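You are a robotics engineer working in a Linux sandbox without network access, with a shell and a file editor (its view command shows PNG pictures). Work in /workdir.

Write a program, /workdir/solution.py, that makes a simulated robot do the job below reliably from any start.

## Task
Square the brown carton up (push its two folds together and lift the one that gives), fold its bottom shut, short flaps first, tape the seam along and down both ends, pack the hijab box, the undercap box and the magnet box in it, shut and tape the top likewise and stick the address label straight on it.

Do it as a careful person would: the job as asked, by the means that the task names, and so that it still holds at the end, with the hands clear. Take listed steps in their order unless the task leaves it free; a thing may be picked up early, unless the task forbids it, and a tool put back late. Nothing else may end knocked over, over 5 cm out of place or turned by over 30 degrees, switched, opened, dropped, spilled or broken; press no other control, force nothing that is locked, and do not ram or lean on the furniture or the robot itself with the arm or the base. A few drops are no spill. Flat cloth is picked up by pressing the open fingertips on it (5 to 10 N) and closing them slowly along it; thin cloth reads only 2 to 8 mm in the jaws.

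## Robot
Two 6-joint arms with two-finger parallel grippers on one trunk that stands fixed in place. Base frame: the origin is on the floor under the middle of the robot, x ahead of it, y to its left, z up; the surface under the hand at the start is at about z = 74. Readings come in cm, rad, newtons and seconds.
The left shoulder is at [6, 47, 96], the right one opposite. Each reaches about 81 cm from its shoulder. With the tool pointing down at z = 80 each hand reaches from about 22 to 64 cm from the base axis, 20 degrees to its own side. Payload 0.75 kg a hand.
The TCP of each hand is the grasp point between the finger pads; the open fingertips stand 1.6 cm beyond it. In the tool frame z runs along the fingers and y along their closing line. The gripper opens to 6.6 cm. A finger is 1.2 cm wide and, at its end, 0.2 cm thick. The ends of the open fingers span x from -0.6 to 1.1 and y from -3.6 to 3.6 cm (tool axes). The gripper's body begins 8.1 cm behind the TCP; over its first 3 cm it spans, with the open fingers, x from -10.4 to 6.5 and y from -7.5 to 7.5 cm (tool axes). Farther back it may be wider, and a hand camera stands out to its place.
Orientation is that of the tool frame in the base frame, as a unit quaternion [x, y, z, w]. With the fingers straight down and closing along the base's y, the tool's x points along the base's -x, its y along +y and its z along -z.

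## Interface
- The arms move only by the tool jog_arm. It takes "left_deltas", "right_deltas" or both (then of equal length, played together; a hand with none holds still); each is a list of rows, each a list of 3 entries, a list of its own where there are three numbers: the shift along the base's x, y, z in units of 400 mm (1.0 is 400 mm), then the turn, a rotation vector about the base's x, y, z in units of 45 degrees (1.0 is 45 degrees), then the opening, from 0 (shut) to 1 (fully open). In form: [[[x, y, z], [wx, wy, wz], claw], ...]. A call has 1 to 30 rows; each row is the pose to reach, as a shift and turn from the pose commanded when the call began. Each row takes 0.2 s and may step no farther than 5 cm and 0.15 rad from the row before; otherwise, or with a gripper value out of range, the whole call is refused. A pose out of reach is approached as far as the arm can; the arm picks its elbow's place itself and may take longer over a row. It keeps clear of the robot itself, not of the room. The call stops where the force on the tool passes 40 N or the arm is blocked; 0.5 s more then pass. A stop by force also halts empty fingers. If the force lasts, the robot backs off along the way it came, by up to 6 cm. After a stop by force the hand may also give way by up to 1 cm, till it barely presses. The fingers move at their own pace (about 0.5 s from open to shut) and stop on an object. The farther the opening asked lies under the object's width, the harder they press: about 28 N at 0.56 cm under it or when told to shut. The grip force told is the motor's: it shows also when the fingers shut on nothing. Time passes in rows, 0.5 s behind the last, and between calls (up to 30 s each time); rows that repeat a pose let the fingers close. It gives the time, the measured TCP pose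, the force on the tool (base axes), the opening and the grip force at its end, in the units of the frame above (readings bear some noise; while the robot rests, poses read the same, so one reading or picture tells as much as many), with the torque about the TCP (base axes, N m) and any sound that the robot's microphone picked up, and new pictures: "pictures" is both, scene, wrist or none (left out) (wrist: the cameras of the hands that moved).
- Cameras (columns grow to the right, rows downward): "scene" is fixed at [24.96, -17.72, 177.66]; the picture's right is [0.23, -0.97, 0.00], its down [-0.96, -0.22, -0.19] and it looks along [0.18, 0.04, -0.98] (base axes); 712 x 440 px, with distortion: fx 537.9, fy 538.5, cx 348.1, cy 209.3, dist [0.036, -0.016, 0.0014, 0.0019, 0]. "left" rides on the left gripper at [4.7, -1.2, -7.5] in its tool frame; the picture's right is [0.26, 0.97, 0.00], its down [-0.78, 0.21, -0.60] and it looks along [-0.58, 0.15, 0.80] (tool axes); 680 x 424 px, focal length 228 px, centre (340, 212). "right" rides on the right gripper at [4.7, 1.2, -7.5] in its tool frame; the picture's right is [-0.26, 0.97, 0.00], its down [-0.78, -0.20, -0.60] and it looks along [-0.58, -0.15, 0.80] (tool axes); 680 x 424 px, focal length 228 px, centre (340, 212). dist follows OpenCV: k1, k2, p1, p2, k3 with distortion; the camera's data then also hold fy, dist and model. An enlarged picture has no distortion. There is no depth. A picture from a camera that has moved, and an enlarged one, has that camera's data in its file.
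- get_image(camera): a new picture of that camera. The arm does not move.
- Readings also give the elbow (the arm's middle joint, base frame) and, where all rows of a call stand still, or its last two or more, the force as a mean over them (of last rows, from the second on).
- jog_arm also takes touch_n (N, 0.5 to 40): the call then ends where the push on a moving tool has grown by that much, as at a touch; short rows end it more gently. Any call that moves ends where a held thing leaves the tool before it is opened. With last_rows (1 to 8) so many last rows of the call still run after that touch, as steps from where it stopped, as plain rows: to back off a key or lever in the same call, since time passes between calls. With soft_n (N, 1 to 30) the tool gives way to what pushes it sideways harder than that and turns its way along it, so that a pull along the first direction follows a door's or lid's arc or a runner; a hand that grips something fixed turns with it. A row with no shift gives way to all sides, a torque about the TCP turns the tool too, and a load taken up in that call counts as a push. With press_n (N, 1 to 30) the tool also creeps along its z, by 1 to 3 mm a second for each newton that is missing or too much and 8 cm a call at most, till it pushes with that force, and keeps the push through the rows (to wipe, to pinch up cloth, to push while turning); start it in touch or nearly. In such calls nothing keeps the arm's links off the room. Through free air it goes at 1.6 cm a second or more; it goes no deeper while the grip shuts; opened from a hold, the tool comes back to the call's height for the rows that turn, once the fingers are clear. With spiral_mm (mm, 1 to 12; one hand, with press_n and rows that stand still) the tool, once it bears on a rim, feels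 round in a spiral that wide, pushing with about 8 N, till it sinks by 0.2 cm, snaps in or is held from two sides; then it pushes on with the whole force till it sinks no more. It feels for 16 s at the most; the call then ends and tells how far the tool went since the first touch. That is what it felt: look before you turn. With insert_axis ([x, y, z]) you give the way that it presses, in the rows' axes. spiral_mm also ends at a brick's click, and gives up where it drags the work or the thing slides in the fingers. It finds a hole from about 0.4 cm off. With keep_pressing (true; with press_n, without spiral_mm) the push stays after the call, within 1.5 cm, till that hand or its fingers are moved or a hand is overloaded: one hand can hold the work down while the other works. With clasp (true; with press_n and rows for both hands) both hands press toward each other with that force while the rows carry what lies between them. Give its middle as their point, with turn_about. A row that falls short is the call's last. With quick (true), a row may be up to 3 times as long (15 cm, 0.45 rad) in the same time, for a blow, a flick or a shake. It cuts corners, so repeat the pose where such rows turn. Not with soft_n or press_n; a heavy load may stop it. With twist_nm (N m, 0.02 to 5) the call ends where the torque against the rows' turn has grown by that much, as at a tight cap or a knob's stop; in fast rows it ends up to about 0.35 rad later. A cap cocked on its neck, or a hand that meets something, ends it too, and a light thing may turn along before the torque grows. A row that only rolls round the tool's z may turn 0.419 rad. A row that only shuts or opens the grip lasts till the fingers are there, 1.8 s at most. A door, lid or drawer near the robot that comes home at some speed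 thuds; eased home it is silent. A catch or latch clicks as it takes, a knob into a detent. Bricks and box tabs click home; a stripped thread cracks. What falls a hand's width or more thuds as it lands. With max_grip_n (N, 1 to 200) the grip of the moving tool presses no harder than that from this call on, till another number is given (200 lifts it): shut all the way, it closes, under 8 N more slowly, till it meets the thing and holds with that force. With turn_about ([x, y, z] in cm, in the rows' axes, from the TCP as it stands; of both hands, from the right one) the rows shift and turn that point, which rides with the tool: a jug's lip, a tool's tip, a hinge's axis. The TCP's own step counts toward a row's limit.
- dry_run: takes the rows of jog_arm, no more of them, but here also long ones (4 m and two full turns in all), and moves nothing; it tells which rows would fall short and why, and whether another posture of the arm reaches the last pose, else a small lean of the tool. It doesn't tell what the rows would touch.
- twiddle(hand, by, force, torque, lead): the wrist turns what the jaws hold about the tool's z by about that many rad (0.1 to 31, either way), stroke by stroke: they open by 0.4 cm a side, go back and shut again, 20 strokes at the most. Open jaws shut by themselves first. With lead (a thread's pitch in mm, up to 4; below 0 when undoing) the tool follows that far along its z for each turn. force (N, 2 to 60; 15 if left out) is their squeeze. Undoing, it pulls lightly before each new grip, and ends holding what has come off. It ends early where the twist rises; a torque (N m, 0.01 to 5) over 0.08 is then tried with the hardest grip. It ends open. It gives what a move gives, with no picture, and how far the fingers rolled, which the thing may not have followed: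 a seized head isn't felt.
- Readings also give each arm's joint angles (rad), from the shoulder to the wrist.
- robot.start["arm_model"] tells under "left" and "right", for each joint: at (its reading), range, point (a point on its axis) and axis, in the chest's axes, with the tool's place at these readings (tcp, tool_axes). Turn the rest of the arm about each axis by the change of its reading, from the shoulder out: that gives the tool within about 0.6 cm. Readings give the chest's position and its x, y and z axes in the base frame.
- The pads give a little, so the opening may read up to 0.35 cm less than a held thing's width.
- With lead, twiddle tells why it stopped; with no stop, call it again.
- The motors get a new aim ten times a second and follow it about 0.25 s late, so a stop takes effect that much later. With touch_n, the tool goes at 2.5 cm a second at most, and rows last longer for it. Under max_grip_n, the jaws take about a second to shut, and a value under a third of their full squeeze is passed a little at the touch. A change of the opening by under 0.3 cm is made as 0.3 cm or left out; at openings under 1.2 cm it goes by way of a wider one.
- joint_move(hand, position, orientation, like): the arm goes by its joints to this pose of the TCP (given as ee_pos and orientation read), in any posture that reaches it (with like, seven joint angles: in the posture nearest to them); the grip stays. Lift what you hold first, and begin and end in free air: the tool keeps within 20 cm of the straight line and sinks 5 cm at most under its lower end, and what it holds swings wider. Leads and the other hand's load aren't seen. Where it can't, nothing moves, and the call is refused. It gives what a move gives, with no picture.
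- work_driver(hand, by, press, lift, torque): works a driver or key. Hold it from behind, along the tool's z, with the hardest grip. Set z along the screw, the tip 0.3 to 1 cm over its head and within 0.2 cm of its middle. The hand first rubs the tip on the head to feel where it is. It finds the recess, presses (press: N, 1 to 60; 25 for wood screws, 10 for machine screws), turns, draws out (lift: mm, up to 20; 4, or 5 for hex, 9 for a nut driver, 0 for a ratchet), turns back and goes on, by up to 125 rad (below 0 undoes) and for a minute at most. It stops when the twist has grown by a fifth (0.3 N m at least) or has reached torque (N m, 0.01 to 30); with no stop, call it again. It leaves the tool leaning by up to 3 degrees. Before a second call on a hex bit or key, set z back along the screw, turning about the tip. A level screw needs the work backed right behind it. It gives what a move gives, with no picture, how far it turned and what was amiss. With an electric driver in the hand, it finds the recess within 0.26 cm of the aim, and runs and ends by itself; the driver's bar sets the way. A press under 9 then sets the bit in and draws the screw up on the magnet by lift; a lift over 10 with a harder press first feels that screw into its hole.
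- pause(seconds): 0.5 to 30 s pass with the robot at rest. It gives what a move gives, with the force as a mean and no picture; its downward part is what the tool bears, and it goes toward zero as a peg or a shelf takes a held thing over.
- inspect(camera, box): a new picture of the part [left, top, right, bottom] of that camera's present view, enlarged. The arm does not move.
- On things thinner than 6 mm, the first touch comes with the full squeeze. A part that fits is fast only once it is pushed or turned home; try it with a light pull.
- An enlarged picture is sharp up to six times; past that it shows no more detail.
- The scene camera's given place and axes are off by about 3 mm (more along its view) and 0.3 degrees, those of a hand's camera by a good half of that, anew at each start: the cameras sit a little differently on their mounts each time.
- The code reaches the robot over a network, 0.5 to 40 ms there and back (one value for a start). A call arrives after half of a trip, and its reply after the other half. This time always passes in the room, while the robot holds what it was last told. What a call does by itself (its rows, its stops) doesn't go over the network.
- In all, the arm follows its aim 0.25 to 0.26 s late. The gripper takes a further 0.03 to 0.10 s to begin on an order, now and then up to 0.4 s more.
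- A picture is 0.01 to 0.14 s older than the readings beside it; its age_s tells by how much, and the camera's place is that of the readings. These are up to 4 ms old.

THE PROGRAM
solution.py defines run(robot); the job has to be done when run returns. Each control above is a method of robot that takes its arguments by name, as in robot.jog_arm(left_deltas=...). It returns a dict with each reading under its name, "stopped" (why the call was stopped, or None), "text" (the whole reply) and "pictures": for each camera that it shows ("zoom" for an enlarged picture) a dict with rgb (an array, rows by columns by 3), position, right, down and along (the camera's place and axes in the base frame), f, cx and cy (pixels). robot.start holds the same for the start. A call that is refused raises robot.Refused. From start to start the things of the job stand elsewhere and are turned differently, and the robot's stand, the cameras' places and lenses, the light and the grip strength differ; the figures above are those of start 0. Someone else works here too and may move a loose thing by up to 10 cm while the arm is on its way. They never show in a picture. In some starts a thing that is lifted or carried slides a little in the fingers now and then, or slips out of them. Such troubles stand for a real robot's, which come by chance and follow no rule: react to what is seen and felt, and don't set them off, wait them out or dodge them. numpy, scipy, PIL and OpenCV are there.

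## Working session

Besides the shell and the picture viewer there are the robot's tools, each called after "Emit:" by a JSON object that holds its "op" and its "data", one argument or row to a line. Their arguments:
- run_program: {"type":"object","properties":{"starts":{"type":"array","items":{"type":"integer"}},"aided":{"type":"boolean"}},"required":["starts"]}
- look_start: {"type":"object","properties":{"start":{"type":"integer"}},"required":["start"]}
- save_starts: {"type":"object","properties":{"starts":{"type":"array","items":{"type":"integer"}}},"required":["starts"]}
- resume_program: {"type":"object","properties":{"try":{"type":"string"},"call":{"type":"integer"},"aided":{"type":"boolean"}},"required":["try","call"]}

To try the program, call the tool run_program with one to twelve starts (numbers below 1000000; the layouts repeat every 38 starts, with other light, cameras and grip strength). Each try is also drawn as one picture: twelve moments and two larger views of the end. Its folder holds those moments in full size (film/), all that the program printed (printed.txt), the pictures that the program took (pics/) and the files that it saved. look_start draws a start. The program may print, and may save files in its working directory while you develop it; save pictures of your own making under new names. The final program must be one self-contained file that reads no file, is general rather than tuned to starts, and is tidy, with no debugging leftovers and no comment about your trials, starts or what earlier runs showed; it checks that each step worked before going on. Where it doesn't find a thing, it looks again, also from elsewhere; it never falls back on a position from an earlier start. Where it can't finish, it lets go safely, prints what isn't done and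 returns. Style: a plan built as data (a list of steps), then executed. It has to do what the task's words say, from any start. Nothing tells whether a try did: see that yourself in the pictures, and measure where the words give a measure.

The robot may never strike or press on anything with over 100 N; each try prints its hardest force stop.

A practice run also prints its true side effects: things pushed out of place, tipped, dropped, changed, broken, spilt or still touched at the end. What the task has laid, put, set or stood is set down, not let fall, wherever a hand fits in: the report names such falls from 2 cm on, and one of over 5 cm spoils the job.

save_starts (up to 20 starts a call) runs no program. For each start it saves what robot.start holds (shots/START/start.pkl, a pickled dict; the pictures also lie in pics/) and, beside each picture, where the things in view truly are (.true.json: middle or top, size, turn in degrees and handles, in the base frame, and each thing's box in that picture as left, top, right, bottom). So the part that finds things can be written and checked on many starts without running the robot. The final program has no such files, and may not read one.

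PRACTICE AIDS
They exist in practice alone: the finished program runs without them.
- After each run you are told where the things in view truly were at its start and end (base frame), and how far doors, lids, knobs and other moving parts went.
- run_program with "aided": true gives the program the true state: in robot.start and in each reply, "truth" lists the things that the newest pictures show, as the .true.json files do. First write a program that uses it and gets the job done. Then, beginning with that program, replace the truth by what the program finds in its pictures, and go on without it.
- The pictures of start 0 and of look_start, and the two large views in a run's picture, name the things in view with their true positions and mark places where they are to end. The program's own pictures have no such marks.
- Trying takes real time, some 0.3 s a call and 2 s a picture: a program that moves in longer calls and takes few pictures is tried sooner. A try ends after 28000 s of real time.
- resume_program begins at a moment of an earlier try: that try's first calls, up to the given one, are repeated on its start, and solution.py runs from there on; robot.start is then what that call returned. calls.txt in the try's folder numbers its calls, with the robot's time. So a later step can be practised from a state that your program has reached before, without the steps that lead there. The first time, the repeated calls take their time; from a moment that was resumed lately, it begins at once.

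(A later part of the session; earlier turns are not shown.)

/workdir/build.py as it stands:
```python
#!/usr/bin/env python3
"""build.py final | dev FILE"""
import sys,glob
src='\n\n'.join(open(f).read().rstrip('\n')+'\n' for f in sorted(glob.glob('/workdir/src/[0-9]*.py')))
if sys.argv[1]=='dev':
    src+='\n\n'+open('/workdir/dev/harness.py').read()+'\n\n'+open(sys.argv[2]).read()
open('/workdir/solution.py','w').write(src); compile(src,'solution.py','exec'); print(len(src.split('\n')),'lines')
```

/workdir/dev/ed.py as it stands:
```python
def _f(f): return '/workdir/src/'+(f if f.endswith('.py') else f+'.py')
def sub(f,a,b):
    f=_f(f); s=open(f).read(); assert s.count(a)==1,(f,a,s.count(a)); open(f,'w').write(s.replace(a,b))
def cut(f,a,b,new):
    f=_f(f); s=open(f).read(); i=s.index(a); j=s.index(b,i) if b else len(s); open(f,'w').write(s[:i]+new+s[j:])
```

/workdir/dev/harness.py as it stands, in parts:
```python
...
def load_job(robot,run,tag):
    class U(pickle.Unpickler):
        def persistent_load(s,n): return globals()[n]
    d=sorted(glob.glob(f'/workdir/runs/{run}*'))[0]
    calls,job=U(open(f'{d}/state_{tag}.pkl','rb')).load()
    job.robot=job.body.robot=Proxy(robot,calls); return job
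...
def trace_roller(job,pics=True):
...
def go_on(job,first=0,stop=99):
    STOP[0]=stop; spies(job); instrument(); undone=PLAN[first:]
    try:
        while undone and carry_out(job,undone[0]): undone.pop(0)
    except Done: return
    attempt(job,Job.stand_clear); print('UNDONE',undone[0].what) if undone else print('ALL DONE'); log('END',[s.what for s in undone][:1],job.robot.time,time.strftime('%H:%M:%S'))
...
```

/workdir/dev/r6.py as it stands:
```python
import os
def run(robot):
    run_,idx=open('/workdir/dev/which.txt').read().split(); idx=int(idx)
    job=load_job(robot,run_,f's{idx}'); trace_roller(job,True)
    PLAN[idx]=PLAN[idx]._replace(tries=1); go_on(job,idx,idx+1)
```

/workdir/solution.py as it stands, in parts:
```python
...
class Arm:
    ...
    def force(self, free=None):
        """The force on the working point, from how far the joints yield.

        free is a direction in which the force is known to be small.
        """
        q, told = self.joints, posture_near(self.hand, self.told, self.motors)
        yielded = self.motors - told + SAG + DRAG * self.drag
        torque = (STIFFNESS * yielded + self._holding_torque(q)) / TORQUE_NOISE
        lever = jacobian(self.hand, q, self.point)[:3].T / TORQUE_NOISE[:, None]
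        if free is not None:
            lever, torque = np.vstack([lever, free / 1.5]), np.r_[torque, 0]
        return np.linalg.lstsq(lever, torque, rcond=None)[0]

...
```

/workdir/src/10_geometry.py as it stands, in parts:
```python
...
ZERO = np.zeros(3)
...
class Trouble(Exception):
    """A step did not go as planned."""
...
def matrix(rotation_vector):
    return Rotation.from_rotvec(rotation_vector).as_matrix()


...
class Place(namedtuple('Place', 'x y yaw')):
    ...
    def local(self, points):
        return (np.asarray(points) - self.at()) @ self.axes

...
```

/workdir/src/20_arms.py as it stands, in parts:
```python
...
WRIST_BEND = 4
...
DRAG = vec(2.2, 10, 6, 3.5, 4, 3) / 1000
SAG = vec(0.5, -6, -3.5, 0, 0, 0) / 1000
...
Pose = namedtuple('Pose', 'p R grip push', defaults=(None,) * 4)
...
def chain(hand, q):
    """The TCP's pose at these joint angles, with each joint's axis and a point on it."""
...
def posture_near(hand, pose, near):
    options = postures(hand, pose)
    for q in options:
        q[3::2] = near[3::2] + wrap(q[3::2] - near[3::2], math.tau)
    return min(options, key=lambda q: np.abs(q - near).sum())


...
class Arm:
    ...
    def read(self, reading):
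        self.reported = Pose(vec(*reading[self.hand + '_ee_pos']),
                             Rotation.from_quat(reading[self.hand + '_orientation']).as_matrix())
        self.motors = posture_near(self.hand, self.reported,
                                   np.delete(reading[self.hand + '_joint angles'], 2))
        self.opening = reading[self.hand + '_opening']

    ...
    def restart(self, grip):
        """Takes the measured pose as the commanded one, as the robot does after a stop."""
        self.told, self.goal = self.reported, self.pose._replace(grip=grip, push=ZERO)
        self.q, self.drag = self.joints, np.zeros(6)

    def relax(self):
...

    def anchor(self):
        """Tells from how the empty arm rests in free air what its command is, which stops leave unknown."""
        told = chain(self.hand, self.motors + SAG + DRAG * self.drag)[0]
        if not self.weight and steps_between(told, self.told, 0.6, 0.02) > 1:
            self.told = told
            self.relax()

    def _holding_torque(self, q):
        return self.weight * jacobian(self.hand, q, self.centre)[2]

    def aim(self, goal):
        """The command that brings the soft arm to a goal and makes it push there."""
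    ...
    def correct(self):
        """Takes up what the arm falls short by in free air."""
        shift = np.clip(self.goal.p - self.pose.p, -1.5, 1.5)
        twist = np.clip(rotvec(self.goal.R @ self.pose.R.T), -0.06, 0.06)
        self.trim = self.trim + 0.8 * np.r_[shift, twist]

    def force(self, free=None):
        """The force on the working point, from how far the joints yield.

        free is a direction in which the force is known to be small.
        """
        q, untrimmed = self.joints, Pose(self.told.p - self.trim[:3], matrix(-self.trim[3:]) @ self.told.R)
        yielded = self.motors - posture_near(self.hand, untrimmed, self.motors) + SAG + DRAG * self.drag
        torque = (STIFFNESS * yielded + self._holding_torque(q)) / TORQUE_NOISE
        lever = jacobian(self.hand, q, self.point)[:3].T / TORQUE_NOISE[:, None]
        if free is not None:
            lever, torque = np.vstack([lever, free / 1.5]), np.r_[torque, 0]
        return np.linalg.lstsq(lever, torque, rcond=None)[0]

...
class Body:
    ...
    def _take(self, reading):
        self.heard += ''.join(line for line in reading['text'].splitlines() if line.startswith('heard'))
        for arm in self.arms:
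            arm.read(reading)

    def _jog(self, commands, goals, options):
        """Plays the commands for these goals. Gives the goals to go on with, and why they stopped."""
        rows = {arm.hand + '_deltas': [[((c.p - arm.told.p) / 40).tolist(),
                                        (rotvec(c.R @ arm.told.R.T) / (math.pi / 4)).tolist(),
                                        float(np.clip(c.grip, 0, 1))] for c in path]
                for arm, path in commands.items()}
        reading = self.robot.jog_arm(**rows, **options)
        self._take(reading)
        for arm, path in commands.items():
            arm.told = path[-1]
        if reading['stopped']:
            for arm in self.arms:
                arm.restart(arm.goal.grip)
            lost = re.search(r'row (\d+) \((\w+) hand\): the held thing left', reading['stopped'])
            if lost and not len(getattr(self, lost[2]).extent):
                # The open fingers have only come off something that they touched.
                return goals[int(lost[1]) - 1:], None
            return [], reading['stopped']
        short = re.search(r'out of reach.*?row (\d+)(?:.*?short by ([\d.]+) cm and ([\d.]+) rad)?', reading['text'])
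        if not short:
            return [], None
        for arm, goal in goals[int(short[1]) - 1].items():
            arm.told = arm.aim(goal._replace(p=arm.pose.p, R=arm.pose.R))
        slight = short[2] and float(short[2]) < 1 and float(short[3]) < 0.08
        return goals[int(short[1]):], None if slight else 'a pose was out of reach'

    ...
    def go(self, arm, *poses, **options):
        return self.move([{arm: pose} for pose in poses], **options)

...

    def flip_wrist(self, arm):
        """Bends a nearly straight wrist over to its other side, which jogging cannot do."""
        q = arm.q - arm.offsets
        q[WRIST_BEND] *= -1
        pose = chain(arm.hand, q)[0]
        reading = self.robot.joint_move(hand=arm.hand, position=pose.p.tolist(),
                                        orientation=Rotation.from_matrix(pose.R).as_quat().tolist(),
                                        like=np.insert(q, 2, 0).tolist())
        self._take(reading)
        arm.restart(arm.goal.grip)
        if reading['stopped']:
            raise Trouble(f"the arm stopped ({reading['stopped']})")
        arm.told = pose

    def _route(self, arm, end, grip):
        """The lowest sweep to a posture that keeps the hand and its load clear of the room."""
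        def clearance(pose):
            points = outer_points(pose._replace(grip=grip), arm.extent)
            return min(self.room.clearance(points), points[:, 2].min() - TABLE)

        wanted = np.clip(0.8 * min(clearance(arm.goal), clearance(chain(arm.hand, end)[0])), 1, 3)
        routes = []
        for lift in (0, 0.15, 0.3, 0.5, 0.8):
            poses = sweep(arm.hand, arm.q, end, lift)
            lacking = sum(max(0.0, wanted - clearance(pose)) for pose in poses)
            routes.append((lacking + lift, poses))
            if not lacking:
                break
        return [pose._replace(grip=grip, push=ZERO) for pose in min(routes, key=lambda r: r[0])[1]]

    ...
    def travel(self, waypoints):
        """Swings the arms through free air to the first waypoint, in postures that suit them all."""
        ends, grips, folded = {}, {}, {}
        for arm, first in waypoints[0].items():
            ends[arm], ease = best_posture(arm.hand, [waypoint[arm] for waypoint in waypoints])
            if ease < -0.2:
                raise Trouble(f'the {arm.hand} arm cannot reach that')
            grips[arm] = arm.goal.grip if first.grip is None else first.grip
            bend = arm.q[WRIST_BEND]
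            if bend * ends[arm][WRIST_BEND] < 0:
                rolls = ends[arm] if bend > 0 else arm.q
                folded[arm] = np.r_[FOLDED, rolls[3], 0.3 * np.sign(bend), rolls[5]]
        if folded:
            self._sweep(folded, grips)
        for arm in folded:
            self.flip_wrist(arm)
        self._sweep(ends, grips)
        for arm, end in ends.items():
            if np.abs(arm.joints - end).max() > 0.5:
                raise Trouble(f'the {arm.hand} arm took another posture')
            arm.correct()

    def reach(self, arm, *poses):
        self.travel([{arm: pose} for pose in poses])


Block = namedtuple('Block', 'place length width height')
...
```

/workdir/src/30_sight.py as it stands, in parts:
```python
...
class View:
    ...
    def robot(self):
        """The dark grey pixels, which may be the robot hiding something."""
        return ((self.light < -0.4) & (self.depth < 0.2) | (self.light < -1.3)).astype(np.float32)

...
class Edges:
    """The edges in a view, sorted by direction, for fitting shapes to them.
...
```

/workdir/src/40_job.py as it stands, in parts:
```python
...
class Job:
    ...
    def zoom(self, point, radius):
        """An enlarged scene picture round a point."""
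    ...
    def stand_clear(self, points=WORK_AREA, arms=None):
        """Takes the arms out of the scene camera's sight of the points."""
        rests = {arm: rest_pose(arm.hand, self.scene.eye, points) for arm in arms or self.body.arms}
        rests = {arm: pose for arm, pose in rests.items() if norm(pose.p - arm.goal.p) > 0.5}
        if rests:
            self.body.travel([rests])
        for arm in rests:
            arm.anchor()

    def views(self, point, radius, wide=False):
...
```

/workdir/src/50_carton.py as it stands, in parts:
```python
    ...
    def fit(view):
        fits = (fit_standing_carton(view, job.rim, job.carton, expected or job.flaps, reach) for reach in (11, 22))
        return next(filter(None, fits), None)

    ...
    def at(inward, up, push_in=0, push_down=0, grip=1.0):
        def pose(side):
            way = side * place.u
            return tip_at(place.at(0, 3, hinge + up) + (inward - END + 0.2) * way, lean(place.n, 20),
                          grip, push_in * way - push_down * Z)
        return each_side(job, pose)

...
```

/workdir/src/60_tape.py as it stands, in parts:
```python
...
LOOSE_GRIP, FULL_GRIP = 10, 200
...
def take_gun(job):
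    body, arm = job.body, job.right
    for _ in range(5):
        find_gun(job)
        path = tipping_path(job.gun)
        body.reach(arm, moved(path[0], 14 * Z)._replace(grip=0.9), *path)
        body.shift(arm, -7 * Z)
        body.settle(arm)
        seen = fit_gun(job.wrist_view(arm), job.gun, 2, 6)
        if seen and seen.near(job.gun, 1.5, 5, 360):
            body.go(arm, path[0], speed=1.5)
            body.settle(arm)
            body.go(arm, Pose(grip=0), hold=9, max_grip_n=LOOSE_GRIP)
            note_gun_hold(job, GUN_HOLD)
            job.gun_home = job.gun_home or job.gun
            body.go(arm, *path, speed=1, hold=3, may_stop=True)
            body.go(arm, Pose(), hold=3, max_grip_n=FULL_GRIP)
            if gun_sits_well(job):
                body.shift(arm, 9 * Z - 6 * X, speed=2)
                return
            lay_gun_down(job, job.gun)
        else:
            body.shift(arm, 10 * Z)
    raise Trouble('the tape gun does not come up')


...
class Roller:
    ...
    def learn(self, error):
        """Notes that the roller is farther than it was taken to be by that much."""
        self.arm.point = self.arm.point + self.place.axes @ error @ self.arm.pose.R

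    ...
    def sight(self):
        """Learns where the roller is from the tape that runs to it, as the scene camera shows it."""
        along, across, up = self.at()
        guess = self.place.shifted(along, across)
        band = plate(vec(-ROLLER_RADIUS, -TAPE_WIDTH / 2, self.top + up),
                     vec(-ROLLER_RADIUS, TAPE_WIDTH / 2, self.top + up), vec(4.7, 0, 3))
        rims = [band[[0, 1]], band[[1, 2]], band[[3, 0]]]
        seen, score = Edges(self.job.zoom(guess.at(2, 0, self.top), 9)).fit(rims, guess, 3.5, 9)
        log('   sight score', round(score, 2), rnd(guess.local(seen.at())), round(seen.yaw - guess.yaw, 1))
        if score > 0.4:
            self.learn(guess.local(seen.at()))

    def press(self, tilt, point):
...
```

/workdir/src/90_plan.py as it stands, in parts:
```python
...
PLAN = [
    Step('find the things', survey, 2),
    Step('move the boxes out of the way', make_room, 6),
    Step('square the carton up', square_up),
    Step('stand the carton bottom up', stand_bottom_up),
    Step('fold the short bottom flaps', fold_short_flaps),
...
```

```bash
cd /workdir; ./lg 139_start7 200 | grep "^   go" | awk '$2>=268 && $2<=275' | cut -c7-170; echo; ./gl 139_start7 330 400 | cut -c1-170; echo; ./gl 139_start3 240 300
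```

```text
268 [12.5 0 -1.4] -32 3.7 at [12.6 -0 -1.2] lead [0 -0.7 0] pt [0.4 -1.9 -0.5] F [4.3 -0.5 5.2] pry 6  
269 [12.8 0 2.6] -28 0 at [12.5 0.1 2.8] lead [0 0 0] pt [0.4 -1.7 -0.5] F [0.7 -0.9 4.4] pry 6  
270 [8.3 0 2.6] 0 0 at [7.1 -0.4 2.8] lead [0 0 0] pt [0.3 0.1 -0.7] F [0.5 -3.7 10.8] pry 0  
271 [8.3 0 2.6] 0 0 at [9.9 -0.2 2.2] lead [0.9 0.4 -0.1] pt [0.3 0.1 -0.7] F [0.5 -2.6 9.4] pry 0  
272 [8.3 0 2.6] 0 0 at [8.7 -0.1 2.5] lead [-0.3 0.5 0.2] pt [0.3 0.1 -0.7] F [0.4 -3.4 9.1] pry 0  
273 [8.3 0 1.2] 3 7.5 at [9.1 -0.1 2] lead [-0.6 0.6 0] pt [0.3 0.1 -0.7] F [0.1 -4.9 19] pry 0  heard: rip
274 [5.5 0 1.2] 3 5.9 at [6.4 -0.3 1.4] lead [-1.1 0.6 0] pt [0.7 0.1 -0.3] F [0.6 -3.5 13.8] pry 0  heard: rip
275 [2.8 0 1.2] 3 5.9 at [3.1 -0.3 1.2] lead [-1.6 0.8 0] pt [0.8 0.1 -0.1] F [0.6 -2.6 9.8] pry 0  heard: rip

353 [15.5 0 1] -32 0 at [15.4 0.3 0.6] F [0.7 -0.3 3.6]   
354 [15.5 0 1] -32 0 at [15.3 0.2 1.1] F [0.2 0.2 3.1]   
356 [14.7 0 -5] -32 0 at [14.9 -0.1 -4.3] F [0.5 -0.1 3.2]   
357 [14.7 0 -5] -32 0 at [14.9 0.1 -5] F [0.9 0 3.4]   
358 [12.5 0 -5] -32 3.5 at [12 0.5 -4.9] F [3.5 -0.3 4.1] pry 2  
359 [12.5 0 -3.2] -32 3.9 at [12.5 0.2 -3] F [4.3 -0.4 5] pry 6  rip
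360 [12.5 0 -1.4] -32 4.1 at [12.4 0.1 -0.6] F [6.2 -0.4 5.8] pry 6  rip
361 [12.8 0 2.6] -28 0 at [12.5 0.3 2.6] F [0.1 -0.4 3.3] pry 6  rip
362 [8.3 0 2.6] 0 0 at [7.3 -0.4 2.7] F [0.6 -2.9 9.5]   
363 [8.3 0 2.6] 0 0 at [9.9 -0.2 2.2] F [0.6 -3.3 10.6]   
364 [8.3 0 2.6] 0 0 at [8.5 0.1 2.6] F [0.4 -3.2 9.6]   
365 [8.3 0 1.2] 3 7.5 at [9 -0.2 1.8] F [-0.1 -4.7 18.5]   
366 [5.5 0 1.2] 3 5.9 at [6.3 -0.4 1.2] F [0.4 -3.3 13.7]   rip
367 [2.8 0 1.2] 3 5.9 at [3 -0.1 1.2] F [0.5 -2.6 11.7]   rip
372 [0 0 1.2] 3 5.9 at [0.2 0 1.2] F [0.7 -1.5 9.1]   rip
373 [-3 0 1.2] 3 5.9 at [-2.6 0.3 1.2] F [1 -0.5 5.9]   rip
374 [-3 0 1.2] 3 8.5 at [-3 -0.2 1.2] F [0.8 -0.9 9]   rip
375 [-6.1 0 1.2] 3 8.1 at [-5.7 0.1 1.2] F [1.2 0 4.9]   rip
376 [-6.1 0 1.2] 3 10.9 at [-5.7 0.2 1.2] F [1.2 0.5 5.6]   
377 [-6.1 0 1.2] 3 12.8 at [-5.8 -0.1 1.2] F [1.1 0.2 8.2]   
378 [-9.1 0 1.2] 3 12.8 at [-8.4 -0.2 1.2] F [1.9 0.4 3.4]   rip
379 [-9.1 0 1.2] 3 12.8 at [-8.5 0.7 1.6] F [1.6 1.5 5.8]   
380 [-9.1 0 1.2] 3 12.8 at [-9 -0.6 1.3] F [1.2 0.9 5.9]   
381 [-9.1 0 1.2] 3 12.8 at [-9 -0.1 1.1] F [1.2 -0.1 8.2]   
382 [-10.1 0 2.8] 10 0 at [-8.5 -0.1 2.5] F [0.7 2.2 -1.9]   
383 [-13.3 0 2] 50 0 at [-11.7 0.6 3.5] F [-0.2 2.7 1]   
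384 [-13.4 0 -2.1] 56 0 at [-11.7 1 0.4] F [-0.1 1.6 2.7]   
385 [-13.4 0 -2.1] 56 0 at [-13.7 0.1 -2.3] F [-1.1 2.4 1.7]   rip
386 [-12.5 0 -2.1] 56 3.8 at [-12.8 0.6 -3.8] F [-4.5 2.7 1.6] pry -7  rip
387 [-12.5 0 -2.1] 56 3.9 at [-12.1 0.4 -1.5] F [-6.3 3.1 1.7] pry -8  rip
388 [-12.5 0 -3.3] 54 3.4 at [-12.3 -0.2 -2.6] F [-6.8 1 4.2] pry -8  rip
389 [-12.5 0 -4.2] 46 3.4 at [-12.5 0 -4.1] F [-7.8 0.9 5.6] pry -8  
390 [-12.5 0 -4.8] 39 3.4 at [-12.8 -0.1 -4.8] F [-8.3 -0.6 8.6] pry -8  snap
391 [-15 0 -4.8] 39 0 at [-13 -0.8 -5.6] F [0.6 1.7 1.3] pry -8  

257 [15.5 0 1] -32 0 at [15.4 0.4 0.6] F [0 1.2 0.9]   
258 [15.5 0 1] -32 0 at [15.4 -0.2 1] F [0 0.4 1.6]   
260 [14.7 0 -5] -32 0 at [14.8 0.2 -4.7] F [-0.1 0.8 1]   
261 [12.5 0 -5] -32 3.5 at [12.1 0.5 -4.5] F [3.9 0.6 2.8] pry 1  
262 [12.5 0 -3.2] -32 3.7 at [12.3 0.1 -2.9] F [4.7 1 3] pry 2  rip
263 [12.5 0 -1.4] -32 3.3 at [12.4 -0.1 -1] F [5 0.2 4.2] pry 2  
264 [12.8 0 2.6] -28 0 at [12 0.2 2.9] F [-0.1 1 1.2]   rip
265 [8.3 0 2.6] 0 0 at [9.1 -0.4 2.2] F [0.1 1.4 -0.5]   
266 [8.3 0 2.6] 0 0 at [8.6 -0.2 2.7] F [0.2 1.6 -1.8]   rip
267 [8.3 0 1.2] 3 7.5 at [8.8 0.2 2.6] F [0 -2 12.8]   
268 [8.3 0 1.2] 3 6.4 at [8.8 -0.4 2] F [0.3 -0.5 7.7]   
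269 [5.5 0 1.2] 3 10.4 at [6.8 -0.7 1.4] F [0.6 -1.3 10.1]   rip
270 [5.5 0 1.2] 3 10 at [6.4 0.1 1.2] F [0.7 -1.4 11.3]   
271 [2.8 0 1.2] 3 7.1 at [2.8 0.2 1.2] F [0.7 -1.8 10.8]   rip
276 [0 0 1.2] 3 5.9 at [-0.2 0.3 1.2] F [0.7 -0.3 6.6]   rip
277 [-3 0 1.2] 3 7.8 at [-2.6 0.1 1.2] F [1 1 4]   rip
278 [-3 0 1.2] 3 10.8 at [-2.7 0.1 1.2] F [0.9 0.9 7.3]   
279 [-6.1 0 1.2] 3 11.9 at [-5.4 -0.1 1.2] F [1.1 1.2 6]   rip
280 [-6.1 0 1.2] 3 12.8 at [-5.4 -0.1 1.2] F [1 1.1 7.1]   
281 [-9.1 0 1.2] 3 12.8 at [-8.8 -0.3 1.2] F [1.3 -1.4 9.2]   rip
282 [-10.1 0 2.8] 10 0 at [-8.4 -0.4 2.5] F [0.4 0.5 0.8]   
283 [-13.3 0 2] 50 0 at [-11.7 0.1 3.2] F [-0.6 1.1 1.8]   
284 [-13.4 0 -2.1] 56 0 at [-12.4 0.1 -0.9] F [-1.9 0.5 2.7]   rip
285 [-13.4 0 -2.1] 56 0 at [-12.7 0.2 -1.6] F [-0.5 0.8 2.1]   
286 [-13.4 0 -2.1] 56 0 at [-13.2 0 -2.1] F [-0.6 1.1 1.8]   
287 [-12.5 0 -2.1] 56 3.8 at [-12.3 0.5 -3.1] F [-5.7 0.9 3] pry -5  rip
288 [-12.5 0 -3.3] 54 3.4 at [-11.8 0.3 -3] F [-6.4 1.1 3.5] pry -6  
289 [-12.5 0 -4.2] 46 3.4 at [-12.7 0.5 -4.1] F [-8 0.5 6.4] pry -8  rip snap
290 [-15 0 -4.2] 46 0 at [-12.4 -0.6 -3.9] F [-0.6 1.2 2] pry -6  
```

```bash
cd /workdir/dev; python - <<'E'
from ed import *
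sub('60_tape','''        seen, score = Edges(self.job.zoom(guess.at(2, 0, self.top), 9)).fit(rims, guess, 3.5, 9)
''','''        seen, score = Edges(self.job.zoom(guess.at(2, 0, self.top), 9)).fit(rims, guess, 3, 3)
''')
sub('60_tape','''            self.learn(guess.local(seen.at()))
''','''            self.learn(guess.local(seen.at()) * Y)
''')
sub('60_tape','''"""Learns where the roller is from the tape''','''"""Learns how far aside the roller is from the tape''')
sub('60_tape','''            body.go(arm, Pose(grip=0), hold=9, max_grip_n=LOOSE_GRIP)
''','''            body.go(arm, Pose(grip=0), hold=14, max_grip_n=LOOSE_GRIP)
''')
E
cd ..; python build.py dev dev/r6.py; echo 139_start7 6 > dev/which.txt
```

```text
2884 lines
```

Emit:
{"op": "resume_program", "data": {
  "try": "139_start7",
  "call": 222,
  "aided": true
}}

```text
start 7: the program ran to its end; ended at 564 s after 121 calls; force stops 0; side effects: none; picture: runs/143_start7/film.png
truly, at the start (base frame, cm): brown carton middle [36.4, -12.8, 74.2], turned -75.0 degrees; hijab box middle [46.8, 6.5, 75.9], turned 2.0 degrees; brown carton inside top [32.1, -13.9, 81.8], turned -75.0 degrees; undercap box middle [31.0, 15.3, 75.7], turned -136.0 degrees; magnet box middle [43.4, 21.4, 75.3], turned -15.0 degrees; address label middle [58.7, 20.7, 81.5], turned -55.0 degrees; brown carton back wall middle [40.2, -27.3, 75.1], turned to 178.0 degrees (shut 90.0, open 0.0); brown carton left wall middle [35.5, -9.4, 74.8], turned to 2.0 degrees (shut 90.0, open 0.0); brown carton front bottom flap middle [27.8, -15.0, 74.2], turned to 0.0 degrees (shut 90.0, open 0.0); brown carton front top flap middle [45.0, -10.5, 74.2], turned to 0.0 degrees (shut 90.0, open 0.0); brown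 carton back bottom flap middle [31.6, -29.5, 75.1], turned to 0.0 degrees (shut 90.0, open 0.0); brown carton left bottom flap middle [27.3, -11.5, 74.8], turned to 0.0 degrees (shut 90.0, open 0.0); brown carton back top flap middle [48.8, -25.0, 75.1], turned to 0.0 degrees (shut 90.0, open 0.0); brown carton left top flap middle [43.7, -7.2, 74.8], turned to 0.0 degrees (shut 90.0, open 0.0); rung bracket middle [32.5, 35.5, 76.1], turned -94.0 degrees; rung bracket middle [38.3, 35.5, 76.1], turned -90.0 degrees
truly, at the end (base frame, cm): brown carton middle [33.4, -22.1, 86.6], turned -41.0 degrees; hijab box middle [42.5, 29.1, 75.9], turned 16.0 degrees; brown carton inside top [38.4, -16.3, 91.1], turned -41.0 degrees; undercap box middle [30.7, 22.9, 75.7], turned -105.0 degrees; magnet box middle [47.8, 21.9, 75.3], turned -14.0 degrees; address label middle [58.7, 20.7, 81.5], turned -55.0 degrees; brown carton front bottom flap middle [35.9, -19.3, 91.7], turned to 90.2 degrees (shut 90.0, open 0.0); brown carton right bottom flap middle [44.3, -21.2, 91.3], turned to 89.9 degrees (shut 90.0, open 0.0); rung bracket middle [32.5, 35.5, 76.1], turned -94.0 degrees; brown carton right wall middle [47.1, -23.8, 86.6], turned to 87.5 degrees (shut 90.0, open 0.0); rung bracket middle [38.3, 35.5, 76.1], turned -90.0 degrees; brown carton back bottom flap middle [41.4, -13.8, 91.7], turned to 90.2 degrees (shut 90.0, open 0.0); rung bracket middle [44.1, 35.5, 76.1], turned -86.0 degrees; brown carton left bottom flap middle [32.9, -11.8, 91.2], turned to 91.9 degrees (shut 90.0, open 0.0); brown carton front top flap middle [33.4, -22.1, 77.8], turned to 0.6 degrees (shut 90.0, open 0.0); rung middle [46.5, 40.7, 75.9], turned 0.0 degrees
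truly, parts that move: brown carton back wall turns from 90 (shut) to 0 (open) degrees: 178 at the start, 45 to 178 on the way, 92.5 at the end; brown carton left wall turns from 90 (shut) to 0 (open) degrees: 2 at the start, 2 to 135 on the way, 87.5 at the end; brown carton front bottom flap turns from 90 (shut) to 0 (open) degrees: 0 at the start, -1.5 to 90.4 on the way, 90.2 at the end; brown carton front top flap turns from 90 (shut) to 0 (open) degrees: 0 at the start, -1.3 to 0.8 on the way, 0.6 at the end; brown carton back bottom flap turns from 90 (shut) to 0 (open) degrees: 0 at the start, -1.5 to 90.4 on the way, 90.2 at the end; brown carton left bottom flap turns from 90 (shut) to 0 (open) degrees: 0 at the start, 0 to 151.9 on the way, 91.9 at the end; brown carton back top flap turns from 90 (shut) to 0 (open) degrees: 0 at the start, 0 to 4 on the way, 0.6 at the end; brown carton left top flap turns from 90 (shut) to 0 (open) degrees: 0 at the start, 0 to 0 on the way, -0 at the end
Trying to tape the bottom: the tape does not cover the seam and both ends.
UNDONE tape the bottom
```

```bash
cd /workdir; ./lg 143 200 | grep -v "^   go" | cut -c1-150; ./gl 143 0 999; ls runs/143*/pics | grep zoom.png
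```

```text
/workdir/runs/143_start7
>> 6 tape the bottom call 222 t=409
   stand ([36.8 -5.5 -52.4] (50 85 50 85 0)) TRUE [36.8 -5.4 -52] {fbf: 53 rbf: 88 rw: 89 bbf: 53} (86.6 90)
   confirm [0.2 0.1 0] 1 0.59 0.59
   squeeze 5 missing -0.8 F [-3.6 4.7 0.1] [3.3 -4.6 -0.1] lag [-0 0.3] give 0.07 0.43
   stand ([37 -15.6 -48.4] (54 90 50 90 0)) TRUE [36.9 -15.4 -47] {fbf: 52 rbf: 89 bbf: 53 lbf: 92 lw: 87} (86.6 90)
   grip 10.3 2.28
   grip 19.8 2.19
   gun hold True [0 0 0.2] 2.6 2.19
   gun_sits_well True TRUE droop 0 centre [0.5 0.3 3.1] handle [-8.8 -1.8 3.1]
   confirm [0 0.2 0] 0 0.4 0.4
   gun hold True [0.2 0 0.1] 2.1 2.19
   gun_sits_well True TRUE droop 1 centre [0.2 0.1 2.8] handle [-9.1 -1.8 2.6]
   sight score 0.79 [-0.8 -0.2 0] 1.7
   sight was [15.3 0.4 1.1] now [15.3 0.2 1.1] TRUE ([15.6 0.2 0.5] -31 2)
   !! call 303  heard: snap
   !! call 323  heard: rip snap
   gun hold True [0.1 0 0] -1.1 2.19
   gun_sits_well True TRUE droop 0 centre [0.7 0.1 3] handle [-8.5 -1.7 2.9]
   grip 10.3 2.21
   grip 0 5.9
   stand ([38.5 -16.4 -41.3] (90 90 90 90 0)) TRUE [38.4 -16.4 -41] {fbf: 90 rbf: 90 lbf: 92 rw: 88 bbf: 90 ftf: 1 lw: 88} (86.6 90)
   tape [#............######### .............#########]
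XX call 342 Trouble(the tape does not cover the seam and both ends) tape_seam:2156
END [tape the bottom] 563.7
263 [15.5 0 1] -32 0 at [15.3 0.4 1.1] F [-0.1 0.4 0]  TRUE ([15.6 0.2 0.5] -31 2) 
266 [14.7 0 -5] -32 0 at [14.8 0.1 -5.1] F [-0.1 1 -0.7]  TRUE ([15 0.1 -5.7] -31 2) 
268 [12.5 0 -5] -32 3.5 at [12.5 0.4 -4.7] F [4.2 -0.5 2.5] pry 2 TRUE ([12.9 0.5 -5.4] -30 3) 
270 [12.5 0 -3.2] -32 3.9 at [12.5 0.1 -3.3] F [4.1 -0.1 2.2] pry 6 TRUE ([12.9 0.1 -4] -27 2) rip
272 [12.5 0 -1.4] -32 4.1 at [12.4 0.1 -0.7] F [6 -0.5 3.6] pry 6 TRUE ([12.9 0.2 -1.4] -26 3) rip
274 [12.8 0 2.6] -28 0 at [12.4 0 2.5] F [-0.4 0.2 -0.3] pry 6 TRUE ([12.9 0 1.6] -21 1) 
276 [8.3 0 2.6] 0 0 at [7.1 -0.4 2.6] F [0 0.9 -6.2]  TRUE ([7.9 -0.3 1.8] 2 0) 
278 [8.3 0 2.6] 0 0 at [9.8 -0.3 2.2] F [-0.1 1.7 -8.8]  TRUE ([10.4 -0.3 1.4] 2 0) 
280 [8.3 0 2.6] 0 0 at [8.7 -0.2 2.3] F [0 0.3 -6.8]  TRUE ([9.3 -0.2 1.6] 2 -1) 
282 [8.3 0 2.6] 0 0 at [8.5 0 2.7] F [0.2 0 -5.4]  TRUE ([9 0 1.9] 2 -1) 
284 [8.3 0 1.2] 3 7.5 at [8.8 0 1.9] F [0.6 -0.5 4]  TRUE ([9.5 -0.2 1.2] 7 0) rip
286 [8.3 0 1.2] 3 12.8 at [8.9 -0.8 1.3] F [0.4 -1.7 7.1]  TRUE ([9.7 -0.7 1.1] 8 -1) 
288 [5.5 0 1.2] 3 12.8 at [7.4 -0.5 1.2] F [1.2 -4.2 12.2]  TRUE ([8.2 -0.5 1.2] 10 -2) rip
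290 [5.5 0 1.2] 3 8.8 at [6 0.5 1.1] F [1.4 -3.9 10.2]  TRUE ([6.7 -0.5 1.2] 9 -5) rip
292 [2.8 0 1.2] 3 6.5 at [2.5 0.2 1.2] F [1.3 -3.2 7.3]  TRUE ([3.4 -0.9 1.2] 8 -5) rip
298 [0 0 1.2] 3 7.9 at [-0.2 -0.1 1.2] F [1.3 -3.8 10.5]  TRUE ([0.9 -1 1.2] 8 -4) 
300 [-3 0 1.2] 3 5.9 at [-3.3 0.4 1.1] F [1.5 -4.4 9.9]  TRUE ([-2.4 -0.9 1.3] 8 -6) 
302 [-6.1 0 1.2] 3 5.9 at [-5.9 0.2 1.2] F [1.8 -4.3 10.6]  TRUE ([-4.9 -1.2 1.3] 8 -7) 
304 [-9.1 0 1.2] 3 5.9 at [-9.1 0.2 1.2] F [2 -5.2 12]  TRUE ([-8 -1.3 1.3] 8 -7) snap
306 [-10.1 0 2.8] 10 0 at [-8.6 -0.4 2.6] F [1 -4.9 8]  TRUE ([-7.5 -1.9 2.8] 15 -7) 
308 [-13.3 0 2] 50 0 at [-11.9 0 3.4] F [-0.4 -1.7 4]  TRUE ([-11 -1.6 3.8] 55 -7) 
310 [-13.4 0 -2.1] 56 0 at [-12 0.4 0.5] F [-1 -2.7 5.9]  TRUE ([-11.1 -1.1 1.1] 63 -5) 
312 [-13.4 0 -2.1] 56 0 at [-13.3 0.1 -2.7] F [-0.4 -0.9 3.6]  TRUE ([-12.5 -1.7 -2] 61 -7) 
314 [-13.4 0 -2.1] 56 0 at [-13.3 0 -2.6] F [-0.2 -0.5 3.1]  TRUE ([-12.5 -1.7 -2] 61 -7) 
316 [-13.4 0 -2.1] 56 0 at [-13.3 0 -2.1] F [0 -0.7 3.2]  TRUE ([-12.4 -1.4 -1.4] 62 -6) 
318 [-12.5 0 -2.1] 56 3.8 at [-12.9 0.4 -3.2] F [-5.4 -0.6 4.3] pry -7 TRUE ([-12.4 -1.4 -2.8] 54 -5) 
320 [-12.5 0 -2.1] 56 3.8 at [-11.9 0.2 -1.5] F [-6.1 -0.4 4.4] pry -8 TRUE ([-12.4 -1.4 -0.8] 53 -8) rip
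322 [-12.5 0 -3.3] 54 3.4 at [-12.2 0 -2.5] F [-6.9 -2 6.7] pry -8 TRUE ([-12.5 -1.6 -1.9] 51 -7) 
324 [-12.5 0 -4.2] 46 3.4 at [-12 0 -4.1] F [-7.3 -2.7 8.7] pry -8 TRUE ([-12.6 -1.6 -3.5] 43 -8) rip snap
326 [-15 0 -4.2] 46 0 at [-12.9 -0.5 -4.5] F [0.1 -1.3 4.4] pry -8 TRUE ([-13.7 -1.8 -3.9] 43 -10) 
260_zoom.png
261_zoom.png
276_zoom.png
304_zoom.png
382_zoom.png
383_zoom.png
```

```bash
cd /workdir/dev; python - <<'E'
from ed import *
cut('20_arms','    def anchor(self):','    def _holding_torque','')
sub('20_arms','''        q, untrimmed = self.joints, Pose(self.told.p - self.trim[:3], matrix(-self.trim[3:]) @ self.told.R)
        yielded = self.motors - posture_near(self.hand, untrimmed, self.motors) + SAG + DRAG * self.drag
''','''        q, told = self.joints, posture_near(self.hand, self.told, self.motors)
        yielded = self.motors - told + SAG + DRAG * self.drag
''')
sub('40_job','''        for arm in rests:
            arm.anchor()
''','')
sub('20_arms','''        """Takes the measured pose as the commanded one, as the robot does after a stop."""
        self.told, self.goal = self.reported, self.pose._replace(grip=grip, push=ZERO)
        self.q, self.drag = self.joints, np.zeros(6)
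''','''        """Takes the measured pose as the commanded one, which is roughly so after a stop."""
        self.told, self.goal = self.reported, self.pose._replace(grip=grip, push=ZERO)
        self.q, self.drag, self.told_exactly = self.joints, np.zeros(6), False
''')
sub('20_arms','''            arm.told = arm.aim(goal._replace(p=arm.pose.p, R=arm.pose.R))
''','''            arm.told, arm.told_exactly = arm.aim(goal._replace(p=arm.pose.p, R=arm.pose.R)), False
''')
cut('20_arms','    def flip_wrist(self, arm):','    def _route(','''    def set_joints(self, arm, motors):
        """Commands the joints themselves, after which the commanded pose is known exactly."""
        pose = chain(arm.hand, motors)[0]
        reading = self.robot.joint_move(hand=arm.hand, position=pose.p.tolist(),
                                        orientation=Rotation.from_matrix(pose.R).as_quat().tolist(),
                                        like=np.insert(motors, 2, 0).tolist())
        self._take(reading)
        arm.restart(arm.goal.grip)
        if reading['stopped']:
            raise Trouble(f"the arm stopped ({reading['stopped']})")
        arm.told, arm.told_exactly = pose, True

    def flip_wrist(self, arm):
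        """Bends a nearly straight wrist over to its other side, which jogging cannot do."""
        motors = arm.q - arm.offsets
        motors[WRIST_BEND] *= -1
        self.set_joints(arm, motors)

''')
sub('20_arms','''                raise Trouble(f'the {arm.hand} arm took another posture')
            arm.correct()
''','''                raise Trouble(f'the {arm.hand} arm took another posture')
            if not arm.told_exactly:
                goal = arm.goal
                self.set_joints(arm, arm.motors + SAG)
                self.go(arm, goal)
            arm.correct()
''')
E
cd ..; cat > dev/r6.py <<'E'
import os
def run(robot):
    run_,idx,*more=open('/workdir/dev/which.txt').read().split(); idx=int(idx)
    job=load_job(robot,run_,f's{idx}'); trace_roller(job,True)
    for a in job.body.arms: a.__dict__.setdefault('told_exactly',False)
    if not more: PLAN[idx]=PLAN[idx]._replace(tries=1)
    go_on(job,idx,int(more[0]) if more else idx+1)
E
python build.py dev dev/r6.py; echo 139_start7 6 > dev/which.txt
```

```text
2885 lines
```

Emit:
{"op": "resume_program", "data": {
  "try": "139_start7",
  "call": 222,
  "aided": true
}}

```text
start 7: the program ran to its end; ended at 577 s after 145 calls; force stops 0; side effects: none; picture: runs/144_start7/film.png
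truly, at the start (base frame, cm): brown carton middle [36.4, -12.8, 74.2], turned -75.0 degrees; hijab box middle [46.8, 6.5, 75.9], turned 2.0 degrees; brown carton inside top [32.1, -13.9, 81.8], turned -75.0 degrees; undercap box middle [31.0, 15.3, 75.7], turned -136.0 degrees; magnet box middle [43.4, 21.4, 75.3], turned -15.0 degrees; address label middle [58.7, 20.7, 81.5], turned -55.0 degrees; brown carton back wall middle [40.2, -27.3, 75.1], turned to 178.0 degrees (shut 90.0, open 0.0); brown carton left wall middle [35.5, -9.4, 74.8], turned to 2.0 degrees (shut 90.0, open 0.0); brown carton front bottom flap middle [27.8, -15.0, 74.2], turned to 0.0 degrees (shut 90.0, open 0.0); brown carton front top flap middle [45.0, -10.5, 74.2], turned to 0.0 degrees (shut 90.0, open 0.0); brown carton back bottom flap middle [31.6, -29.5, 75.1], turned to 0.0 degrees (shut 90.0, open 0.0); brown carton left bottom flap middle [27.3, -11.5, 74.8], turned to 0.0 degrees (shut 90.0, open 0.0); brown carton back top flap middle [48.8, -25.0, 75.1], turned to 0.0 degrees (shut 90.0, open 0.0); brown carton left top flap middle [43.7, -7.2, 74.8], turned to 0.0 degrees (shut 90.0, open 0.0); rung bracket middle [32.5, 35.5, 76.1], turned -94.0 degrees; rung bracket middle [38.3, 35.5, 76.1], turned -90.0 degrees
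truly, at the end (base frame, cm): brown carton middle [32.7, -20.2, 86.6], turned -50.0 degrees; hijab box middle [42.5, 29.1, 75.9], turned 16.0 degrees; brown carton inside top [38.6, -15.2, 91.1], turned -50.0 degrees; undercap box middle [30.7, 22.9, 75.7], turned -105.0 degrees; magnet box middle [47.8, 21.9, 75.3], turned -14.0 degrees; address label middle [58.7, 20.7, 81.5], turned -55.0 degrees; brown carton right bottom flap middle [43.0, -20.7, 91.3], turned to 89.8 degrees (shut 90.0, open 0.0); brown carton front bottom flap middle [35.6, -17.7, 91.7], turned to 90.1 degrees (shut 90.0, open 0.0); rung bracket middle [32.5, 35.5, 76.1], turned -94.0 degrees; brown carton right wall middle [45.6, -23.5, 86.6], turned to 92.4 degrees (shut 90.0, open 0.0); rung bracket middle [38.3, 35.5, 76.1], turned -90.0 degrees; rung bracket middle [44.1, 35.5, 76.1], turned -86.0 degrees; red tape gun middle [45.2, -50.4, 76.9], turned 9.0 degrees; brown carton back bottom flap middle [41.1, -12.2, 91.7], turned to 90.1 degrees (shut 90.0, open 0.0); rung middle [46.5, 40.7, 75.9], turned 0.0 degrees; rung middle [46.5, 45.5, 75.9], turned 0.0 degrees
truly, parts that move: brown carton back wall turns from 90 (shut) to 0 (open) degrees: 178 at the start, 87.6 to 178 on the way, 87.6 at the end; brown carton left wall turns from 90 (shut) to 0 (open) degrees: 2 at the start, 2 to 92.4 on the way, 92.4 at the end; brown carton front bottom flap turns from 90 (shut) to 0 (open) degrees: 0 at the start, 0 to 90.4 on the way, 90.1 at the end; brown carton front top flap turns from 90 (shut) to 0 (open) degrees: 0 at the start, -0.1 to 2.6 on the way, -0.1 at the end; brown carton back bottom flap turns from 90 (shut) to 0 (open) degrees: 0 at the start, 0 to 90.4 on the way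, 90.1 at the end; brown carton left bottom flap turns from 90 (shut) to 0 (open) degrees: 0 at the start, 0 to 92 on the way, 91.8 at the end; brown carton back top flap turns from 90 (shut) to 0 (open) degrees: 0 at the start, -0.7 to 18.7 on the way, 6.5 at the end; brown carton left top flap turns from 90 (shut) to 0 (open) degrees: 0 at the start, -0.1 to 0 on the way, -0.1 at the end
Trying to tape the bottom: the tape does not cover the seam and both ends.
UNDONE tape the bottom
```

```bash
cd /workdir; ./lg 144 200 | grep -v "^   go" | cut -c1-150; ./gl 144 0 999; ls runs/144*/pics | grep zoom.png
```

```text
/workdir/runs/144_start7
>> 6 tape the bottom call 222 t=409
   stand ([36.8 -5.5 -52.4] (50 85 50 85 0)) TRUE [36.8 -5.4 -52] {fbf: 53 rbf: 88 rw: 89 bbf: 53} (86.6 90)
   confirm [0.2 0.1 0] 0 0.59 0.59
   squeeze 5 missing 0.7 F [-1.9 2.5 -0.6] [3.4 -4.3 -1.2] lag [-0.1 0.3] give 0.07 0.43
   stand ([37.1 -15.6 -48.6] (54 90 50 90 0)) TRUE [37 -15.5 -47] {fbf: 52 rbf: 89 rw: 87 bbf: 53 lbf: 92} (86.6 90)
   grip 10.3 2.3
   grip 20.4 2.19
   gun hold True [0 0 0.2] 2.6 2.19
   gun_sits_well True TRUE droop 0 centre [0.5 0.2 3.1] handle [-8.7 -1.8 3.1]
   confirm [-0 0.2 0] 0 0.39 0.39
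   gun hold True [0.2 0 0.1] 2.1 2.19
   gun_sits_well True TRUE droop 1 centre [0.2 0.1 2.8] handle [-9.1 -1.9 2.6]
   sight score 0.82 [-0.8 -0.1 0] 3
   sight was [15.5 0.3 1.1] now [15.5 0.1 1.1] TRUE ([15.7 -0 0.5] -31 1)
   !! call 303  heard: snap
   gun hold True [-6.5 0 -0.2] -45.1 2.18
   gun_sits_well False TRUE droop 0 centre [1.9 0.2 3] handle [-7.4 -1.8 3]
   grip 11 2.21
   grip 0.1 5.9
   stand ([38.1 -14.8 -49.7] (90 90 90 90 0)) TRUE [38.5 -15.3 -50] {fbf: 90 rbf: 90 rw: 92 bbf: 90 lbf: 92} (86.6 90)
   tape [.....#.........####### #...........#..#######]
XX call 366 Trouble(the tape does not cover the seam and both ends) tape_seam:2155
END [tape the bottom] 577.1
265 [15.5 0 1] -32 0 at [15.5 0.3 1.1] F [0.1 0.8 1.2]  TRUE ([15.7 0 0.5] -31 1) 
268 [14.7 0 -5] -32 0 at [14.7 -0.1 -5.1] F [0.4 1 1]  TRUE ([14.8 0 -5.5] -31 2) 
270 [12.5 0 -5] -32 3.5 at [12.6 0.4 -4.9] F [4.4 0.6 3.1] pry 2 TRUE ([12.9 0.4 -5.6] -30 3) 
272 [12.5 0 -3.2] -32 3.7 at [12.6 0.2 -3.2] F [3.9 0.5 3.2] pry 6 TRUE ([12.9 0.4 -4] -27 3) rip
274 [12.5 0 -1.4] -32 4 at [12.3 0.1 -0.8] F [5.7 1.1 3.4] pry 6 TRUE ([12.9 0.2 -1.7] -26 3) rip
276 [12.8 0 2.6] -28 0 at [12.6 -0.1 2.5] F [-0.1 0.5 1.4] pry 6 TRUE ([12.9 0 1.8] -22 1) rip
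278 [8.3 0 2.6] 0 0 at [7.2 -0.7 2.5] F [-0.2 1.4 -3.1]  TRUE ([8.2 -0.6 1.7] 3 -1) 
280 [8.3 0 2.6] 0 0 at [9.9 -0.2 2.1] F [0.1 2.2 -2.6]  TRUE ([10.4 -0.1 1.4] 2 0) 
282 [8.3 0 2.6] 0 0 at [8.7 -0.1 2.5] F [-0.1 1.5 -3.6]  TRUE ([9.4 -0.1 1.7] 3 -1) 
284 [8.3 0 1.2] 3 7.5 at [9 -0.1 1.9] F [0 -1.1 8.3]  TRUE ([9.7 -0.2 1.2] 7 -1) 
286 [5.5 0 1.2] 3 10.6 at [7.2 -0.7 1.3] F [0.7 -0.9 9.1]  TRUE ([7.9 -0.6 1.2] 9 -1) rip
288 [5.5 0 1.2] 3 10.3 at [6.8 0.1 1.1] F [1.1 -0.8 9.5]  TRUE ([7.8 -0.4 1.2] 10 -4) 
290 [5.5 0 1.2] 3 8.8 at [6.3 0.3 1.2] F [1.1 -0.6 9.3]  TRUE ([7.2 -0.6 1.2] 10 -5) rip
292 [2.8 0 1.2] 3 7.8 at [2.8 -0.2 1.2] F [0.8 0 5.5]  TRUE ([3.8 -1 1.2] 8 -4) 
294 [2.8 0 1.2] 3 10.9 at [2.8 -0.1 1.2] F [0.6 -0.2 9.4]  TRUE ([3.8 -0.9 1.2] 9 -5) 
300 [0 0 1.2] 3 9.9 at [-0.6 -0.1 0.4] F [0.4 -0.8 7.8]  TRUE ([0.2 -4.1 1.4] 7 -18) 
302 [-3 0 1.2] 3 7.6 at [-3.4 -0.1 0.4] F [0.6 -1.2 6]  TRUE ([-2.5 -5.2 1.4] 8 -22) 
304 [-3 0 1.2] 3 7.1 at [-3.5 -0.2 0] F [0.3 -0.2 4.2]  TRUE ([-2.9 -6.9 1.4] 7 -29) snap
306 [-6.1 0 1.2] 3 7.1 at [-6.1 -0.3 -0.2] F [0.5 -0.1 3.1]  TRUE ([-5.4 -7.2 1.4] 7 -30) 
308 [-6.1 0 1.2] 3 7.1 at [-6.2 0.3 0.2] F [0.5 -0.7 5.8]  TRUE ([-5.6 -6.9 1.3] 7 -31) 
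310 [-6.1 0 1.2] 3 6.8 at [-6.2 0.5 0.4] F [0.5 -0.5 6.5]  TRUE ([-5.5 -7.1 1.3] 7 -33) 
312 [-9.1 0 1.2] 3 5.9 at [-9.3 -0.6 -0.3] F [0.6 -1.4 4.2]  TRUE ([-8.6 -8.9 0.8] 7 -38) 
314 [-9.1 0 1.2] 3 6 at [-9.3 0.1 0] F [0.4 -0.8 5.2]  TRUE ([-8.7 -8.9 0.8] 6 -39) 
316 [-9.1 0 1.2] 3 6 at [-9.3 0 -0.1] F [0.3 -0.5 4.1]  TRUE ([-8.7 -9.3 0.4] 6 -41) 
318 [-9.1 0 1.2] 3 6 at [-9.2 0 -0.1] F [0.2 -0.7 5.7]  TRUE ([-8.7 -9.5 0] 6 -42) 
320 [-9.1 0 1.2] 3 5.9 at [-9.3 0.1 0.1] F [0.2 -1.2 6.9]  TRUE ([-8.6 -9.7 -0.2] 7 -43) 
322 [-10.1 0 2.8] 10 0 at [-8.8 -0.3 2.4] F [0.2 0 3.4]  TRUE ([-8.2 -9.4 0.6] 12 -38) 
324 [-13.3 0 2] 50 0 at [-12.1 0.2 3.1] F [-0.8 1.2 2.3]  TRUE ([-10.1 -9.1 2.1] 41 -37) 
326 [-13.4 0 -2.1] 56 0 at [-12.1 0.3 -0.7] F [-0.4 0.6 2.7]  TRUE ([-10.9 -10.2 -0.9] 41 -43) 
328 [-13.4 0 -2.1] 56 0 at [-13.1 0.2 -1.8] F [-0.3 1.1 2.4]  TRUE ([-12 -10.2 -2.1] 40 -43) 
330 [-12.5 0 -2.1] 56 3.8 at [-10.3 0.3 -1.8] F [-2.2 0.7 2.5]  TRUE ([-10.7 -11.3 -1.6] 35 -50) 
332 [-12.5 0 -2.1] 56 5.2 at [-10.5 0.1 -1.9] F [-3.8 -0.4 3.8] pry -1 TRUE ([-10.4 -11.7 -1.8] 34 -50) 
334 [-12.5 0 -2.1] 56 5 at [-10.5 -0.1 -1.9] F [-4 -1.5 5] pry -2 TRUE ([-10.2 -11.9 -1.9] 33 -51) 
336 [-12.5 0 -2.1] 56 4.7 at [-11.1 -0.1 -2.1] F [-4.7 -1.8 5.9] pry -3 TRUE ([-10.2 -12.2 -1.9] 32 -51) 
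338 [-12.5 0 -2.1] 56 3.5 at [-11.6 0 -2.1] F [-4.4 -1.9 6] pry -4 TRUE ([-10.5 -12.3 -2.1] 30 -52) 
340 [-12.5 0 -3.3] 54 3.4 at [-11.6 -0.3 -3.1] F [-4.6 -3.7 8.2] pry -4 TRUE ([-10 -13 -2.9] 31 -52) 
342 [-12.5 0 -4.2] 46 3.4 at [-11.9 -0.3 -4.1] F [-5.4 -5.4 11.5] pry -5 TRUE ([-10.8 -13.8 -4.3] 27 -52) 
344 [-12.5 0 -4.8] 39 3.4 at [-13.3 -0.2 -4.4] F [-5.9 -8.4 17.3] pry -10 TRUE ([-11.7 -14.4 -4.8] 21 -53) 
346 [-12.5 0 -5.4] 33 3.4 at [-13.1 0.1 -4.9] F [-5.8 -10.3 21.1] pry -12 TRUE ([-12.5 -15 -4.9] 15 -57) 
348 [-12.5 0 -6] 28 3.4 at [-13.3 0.3 -5.3] F [-4.4 -12.7 25.6] pry -15 TRUE ([-12.3 -15.5 -5] 13 -59) 
350 [-15 0 -6] 28 0 at [-12.8 -0.4 -7] F [-0.4 -7 14.7] pry -7 TRUE ([-13 -17 -6.1] 14 -64) 
261_zoom.png
262_zoom.png
279_zoom.png
307_zoom.png
407_zoom.png
408_zoom.png
```

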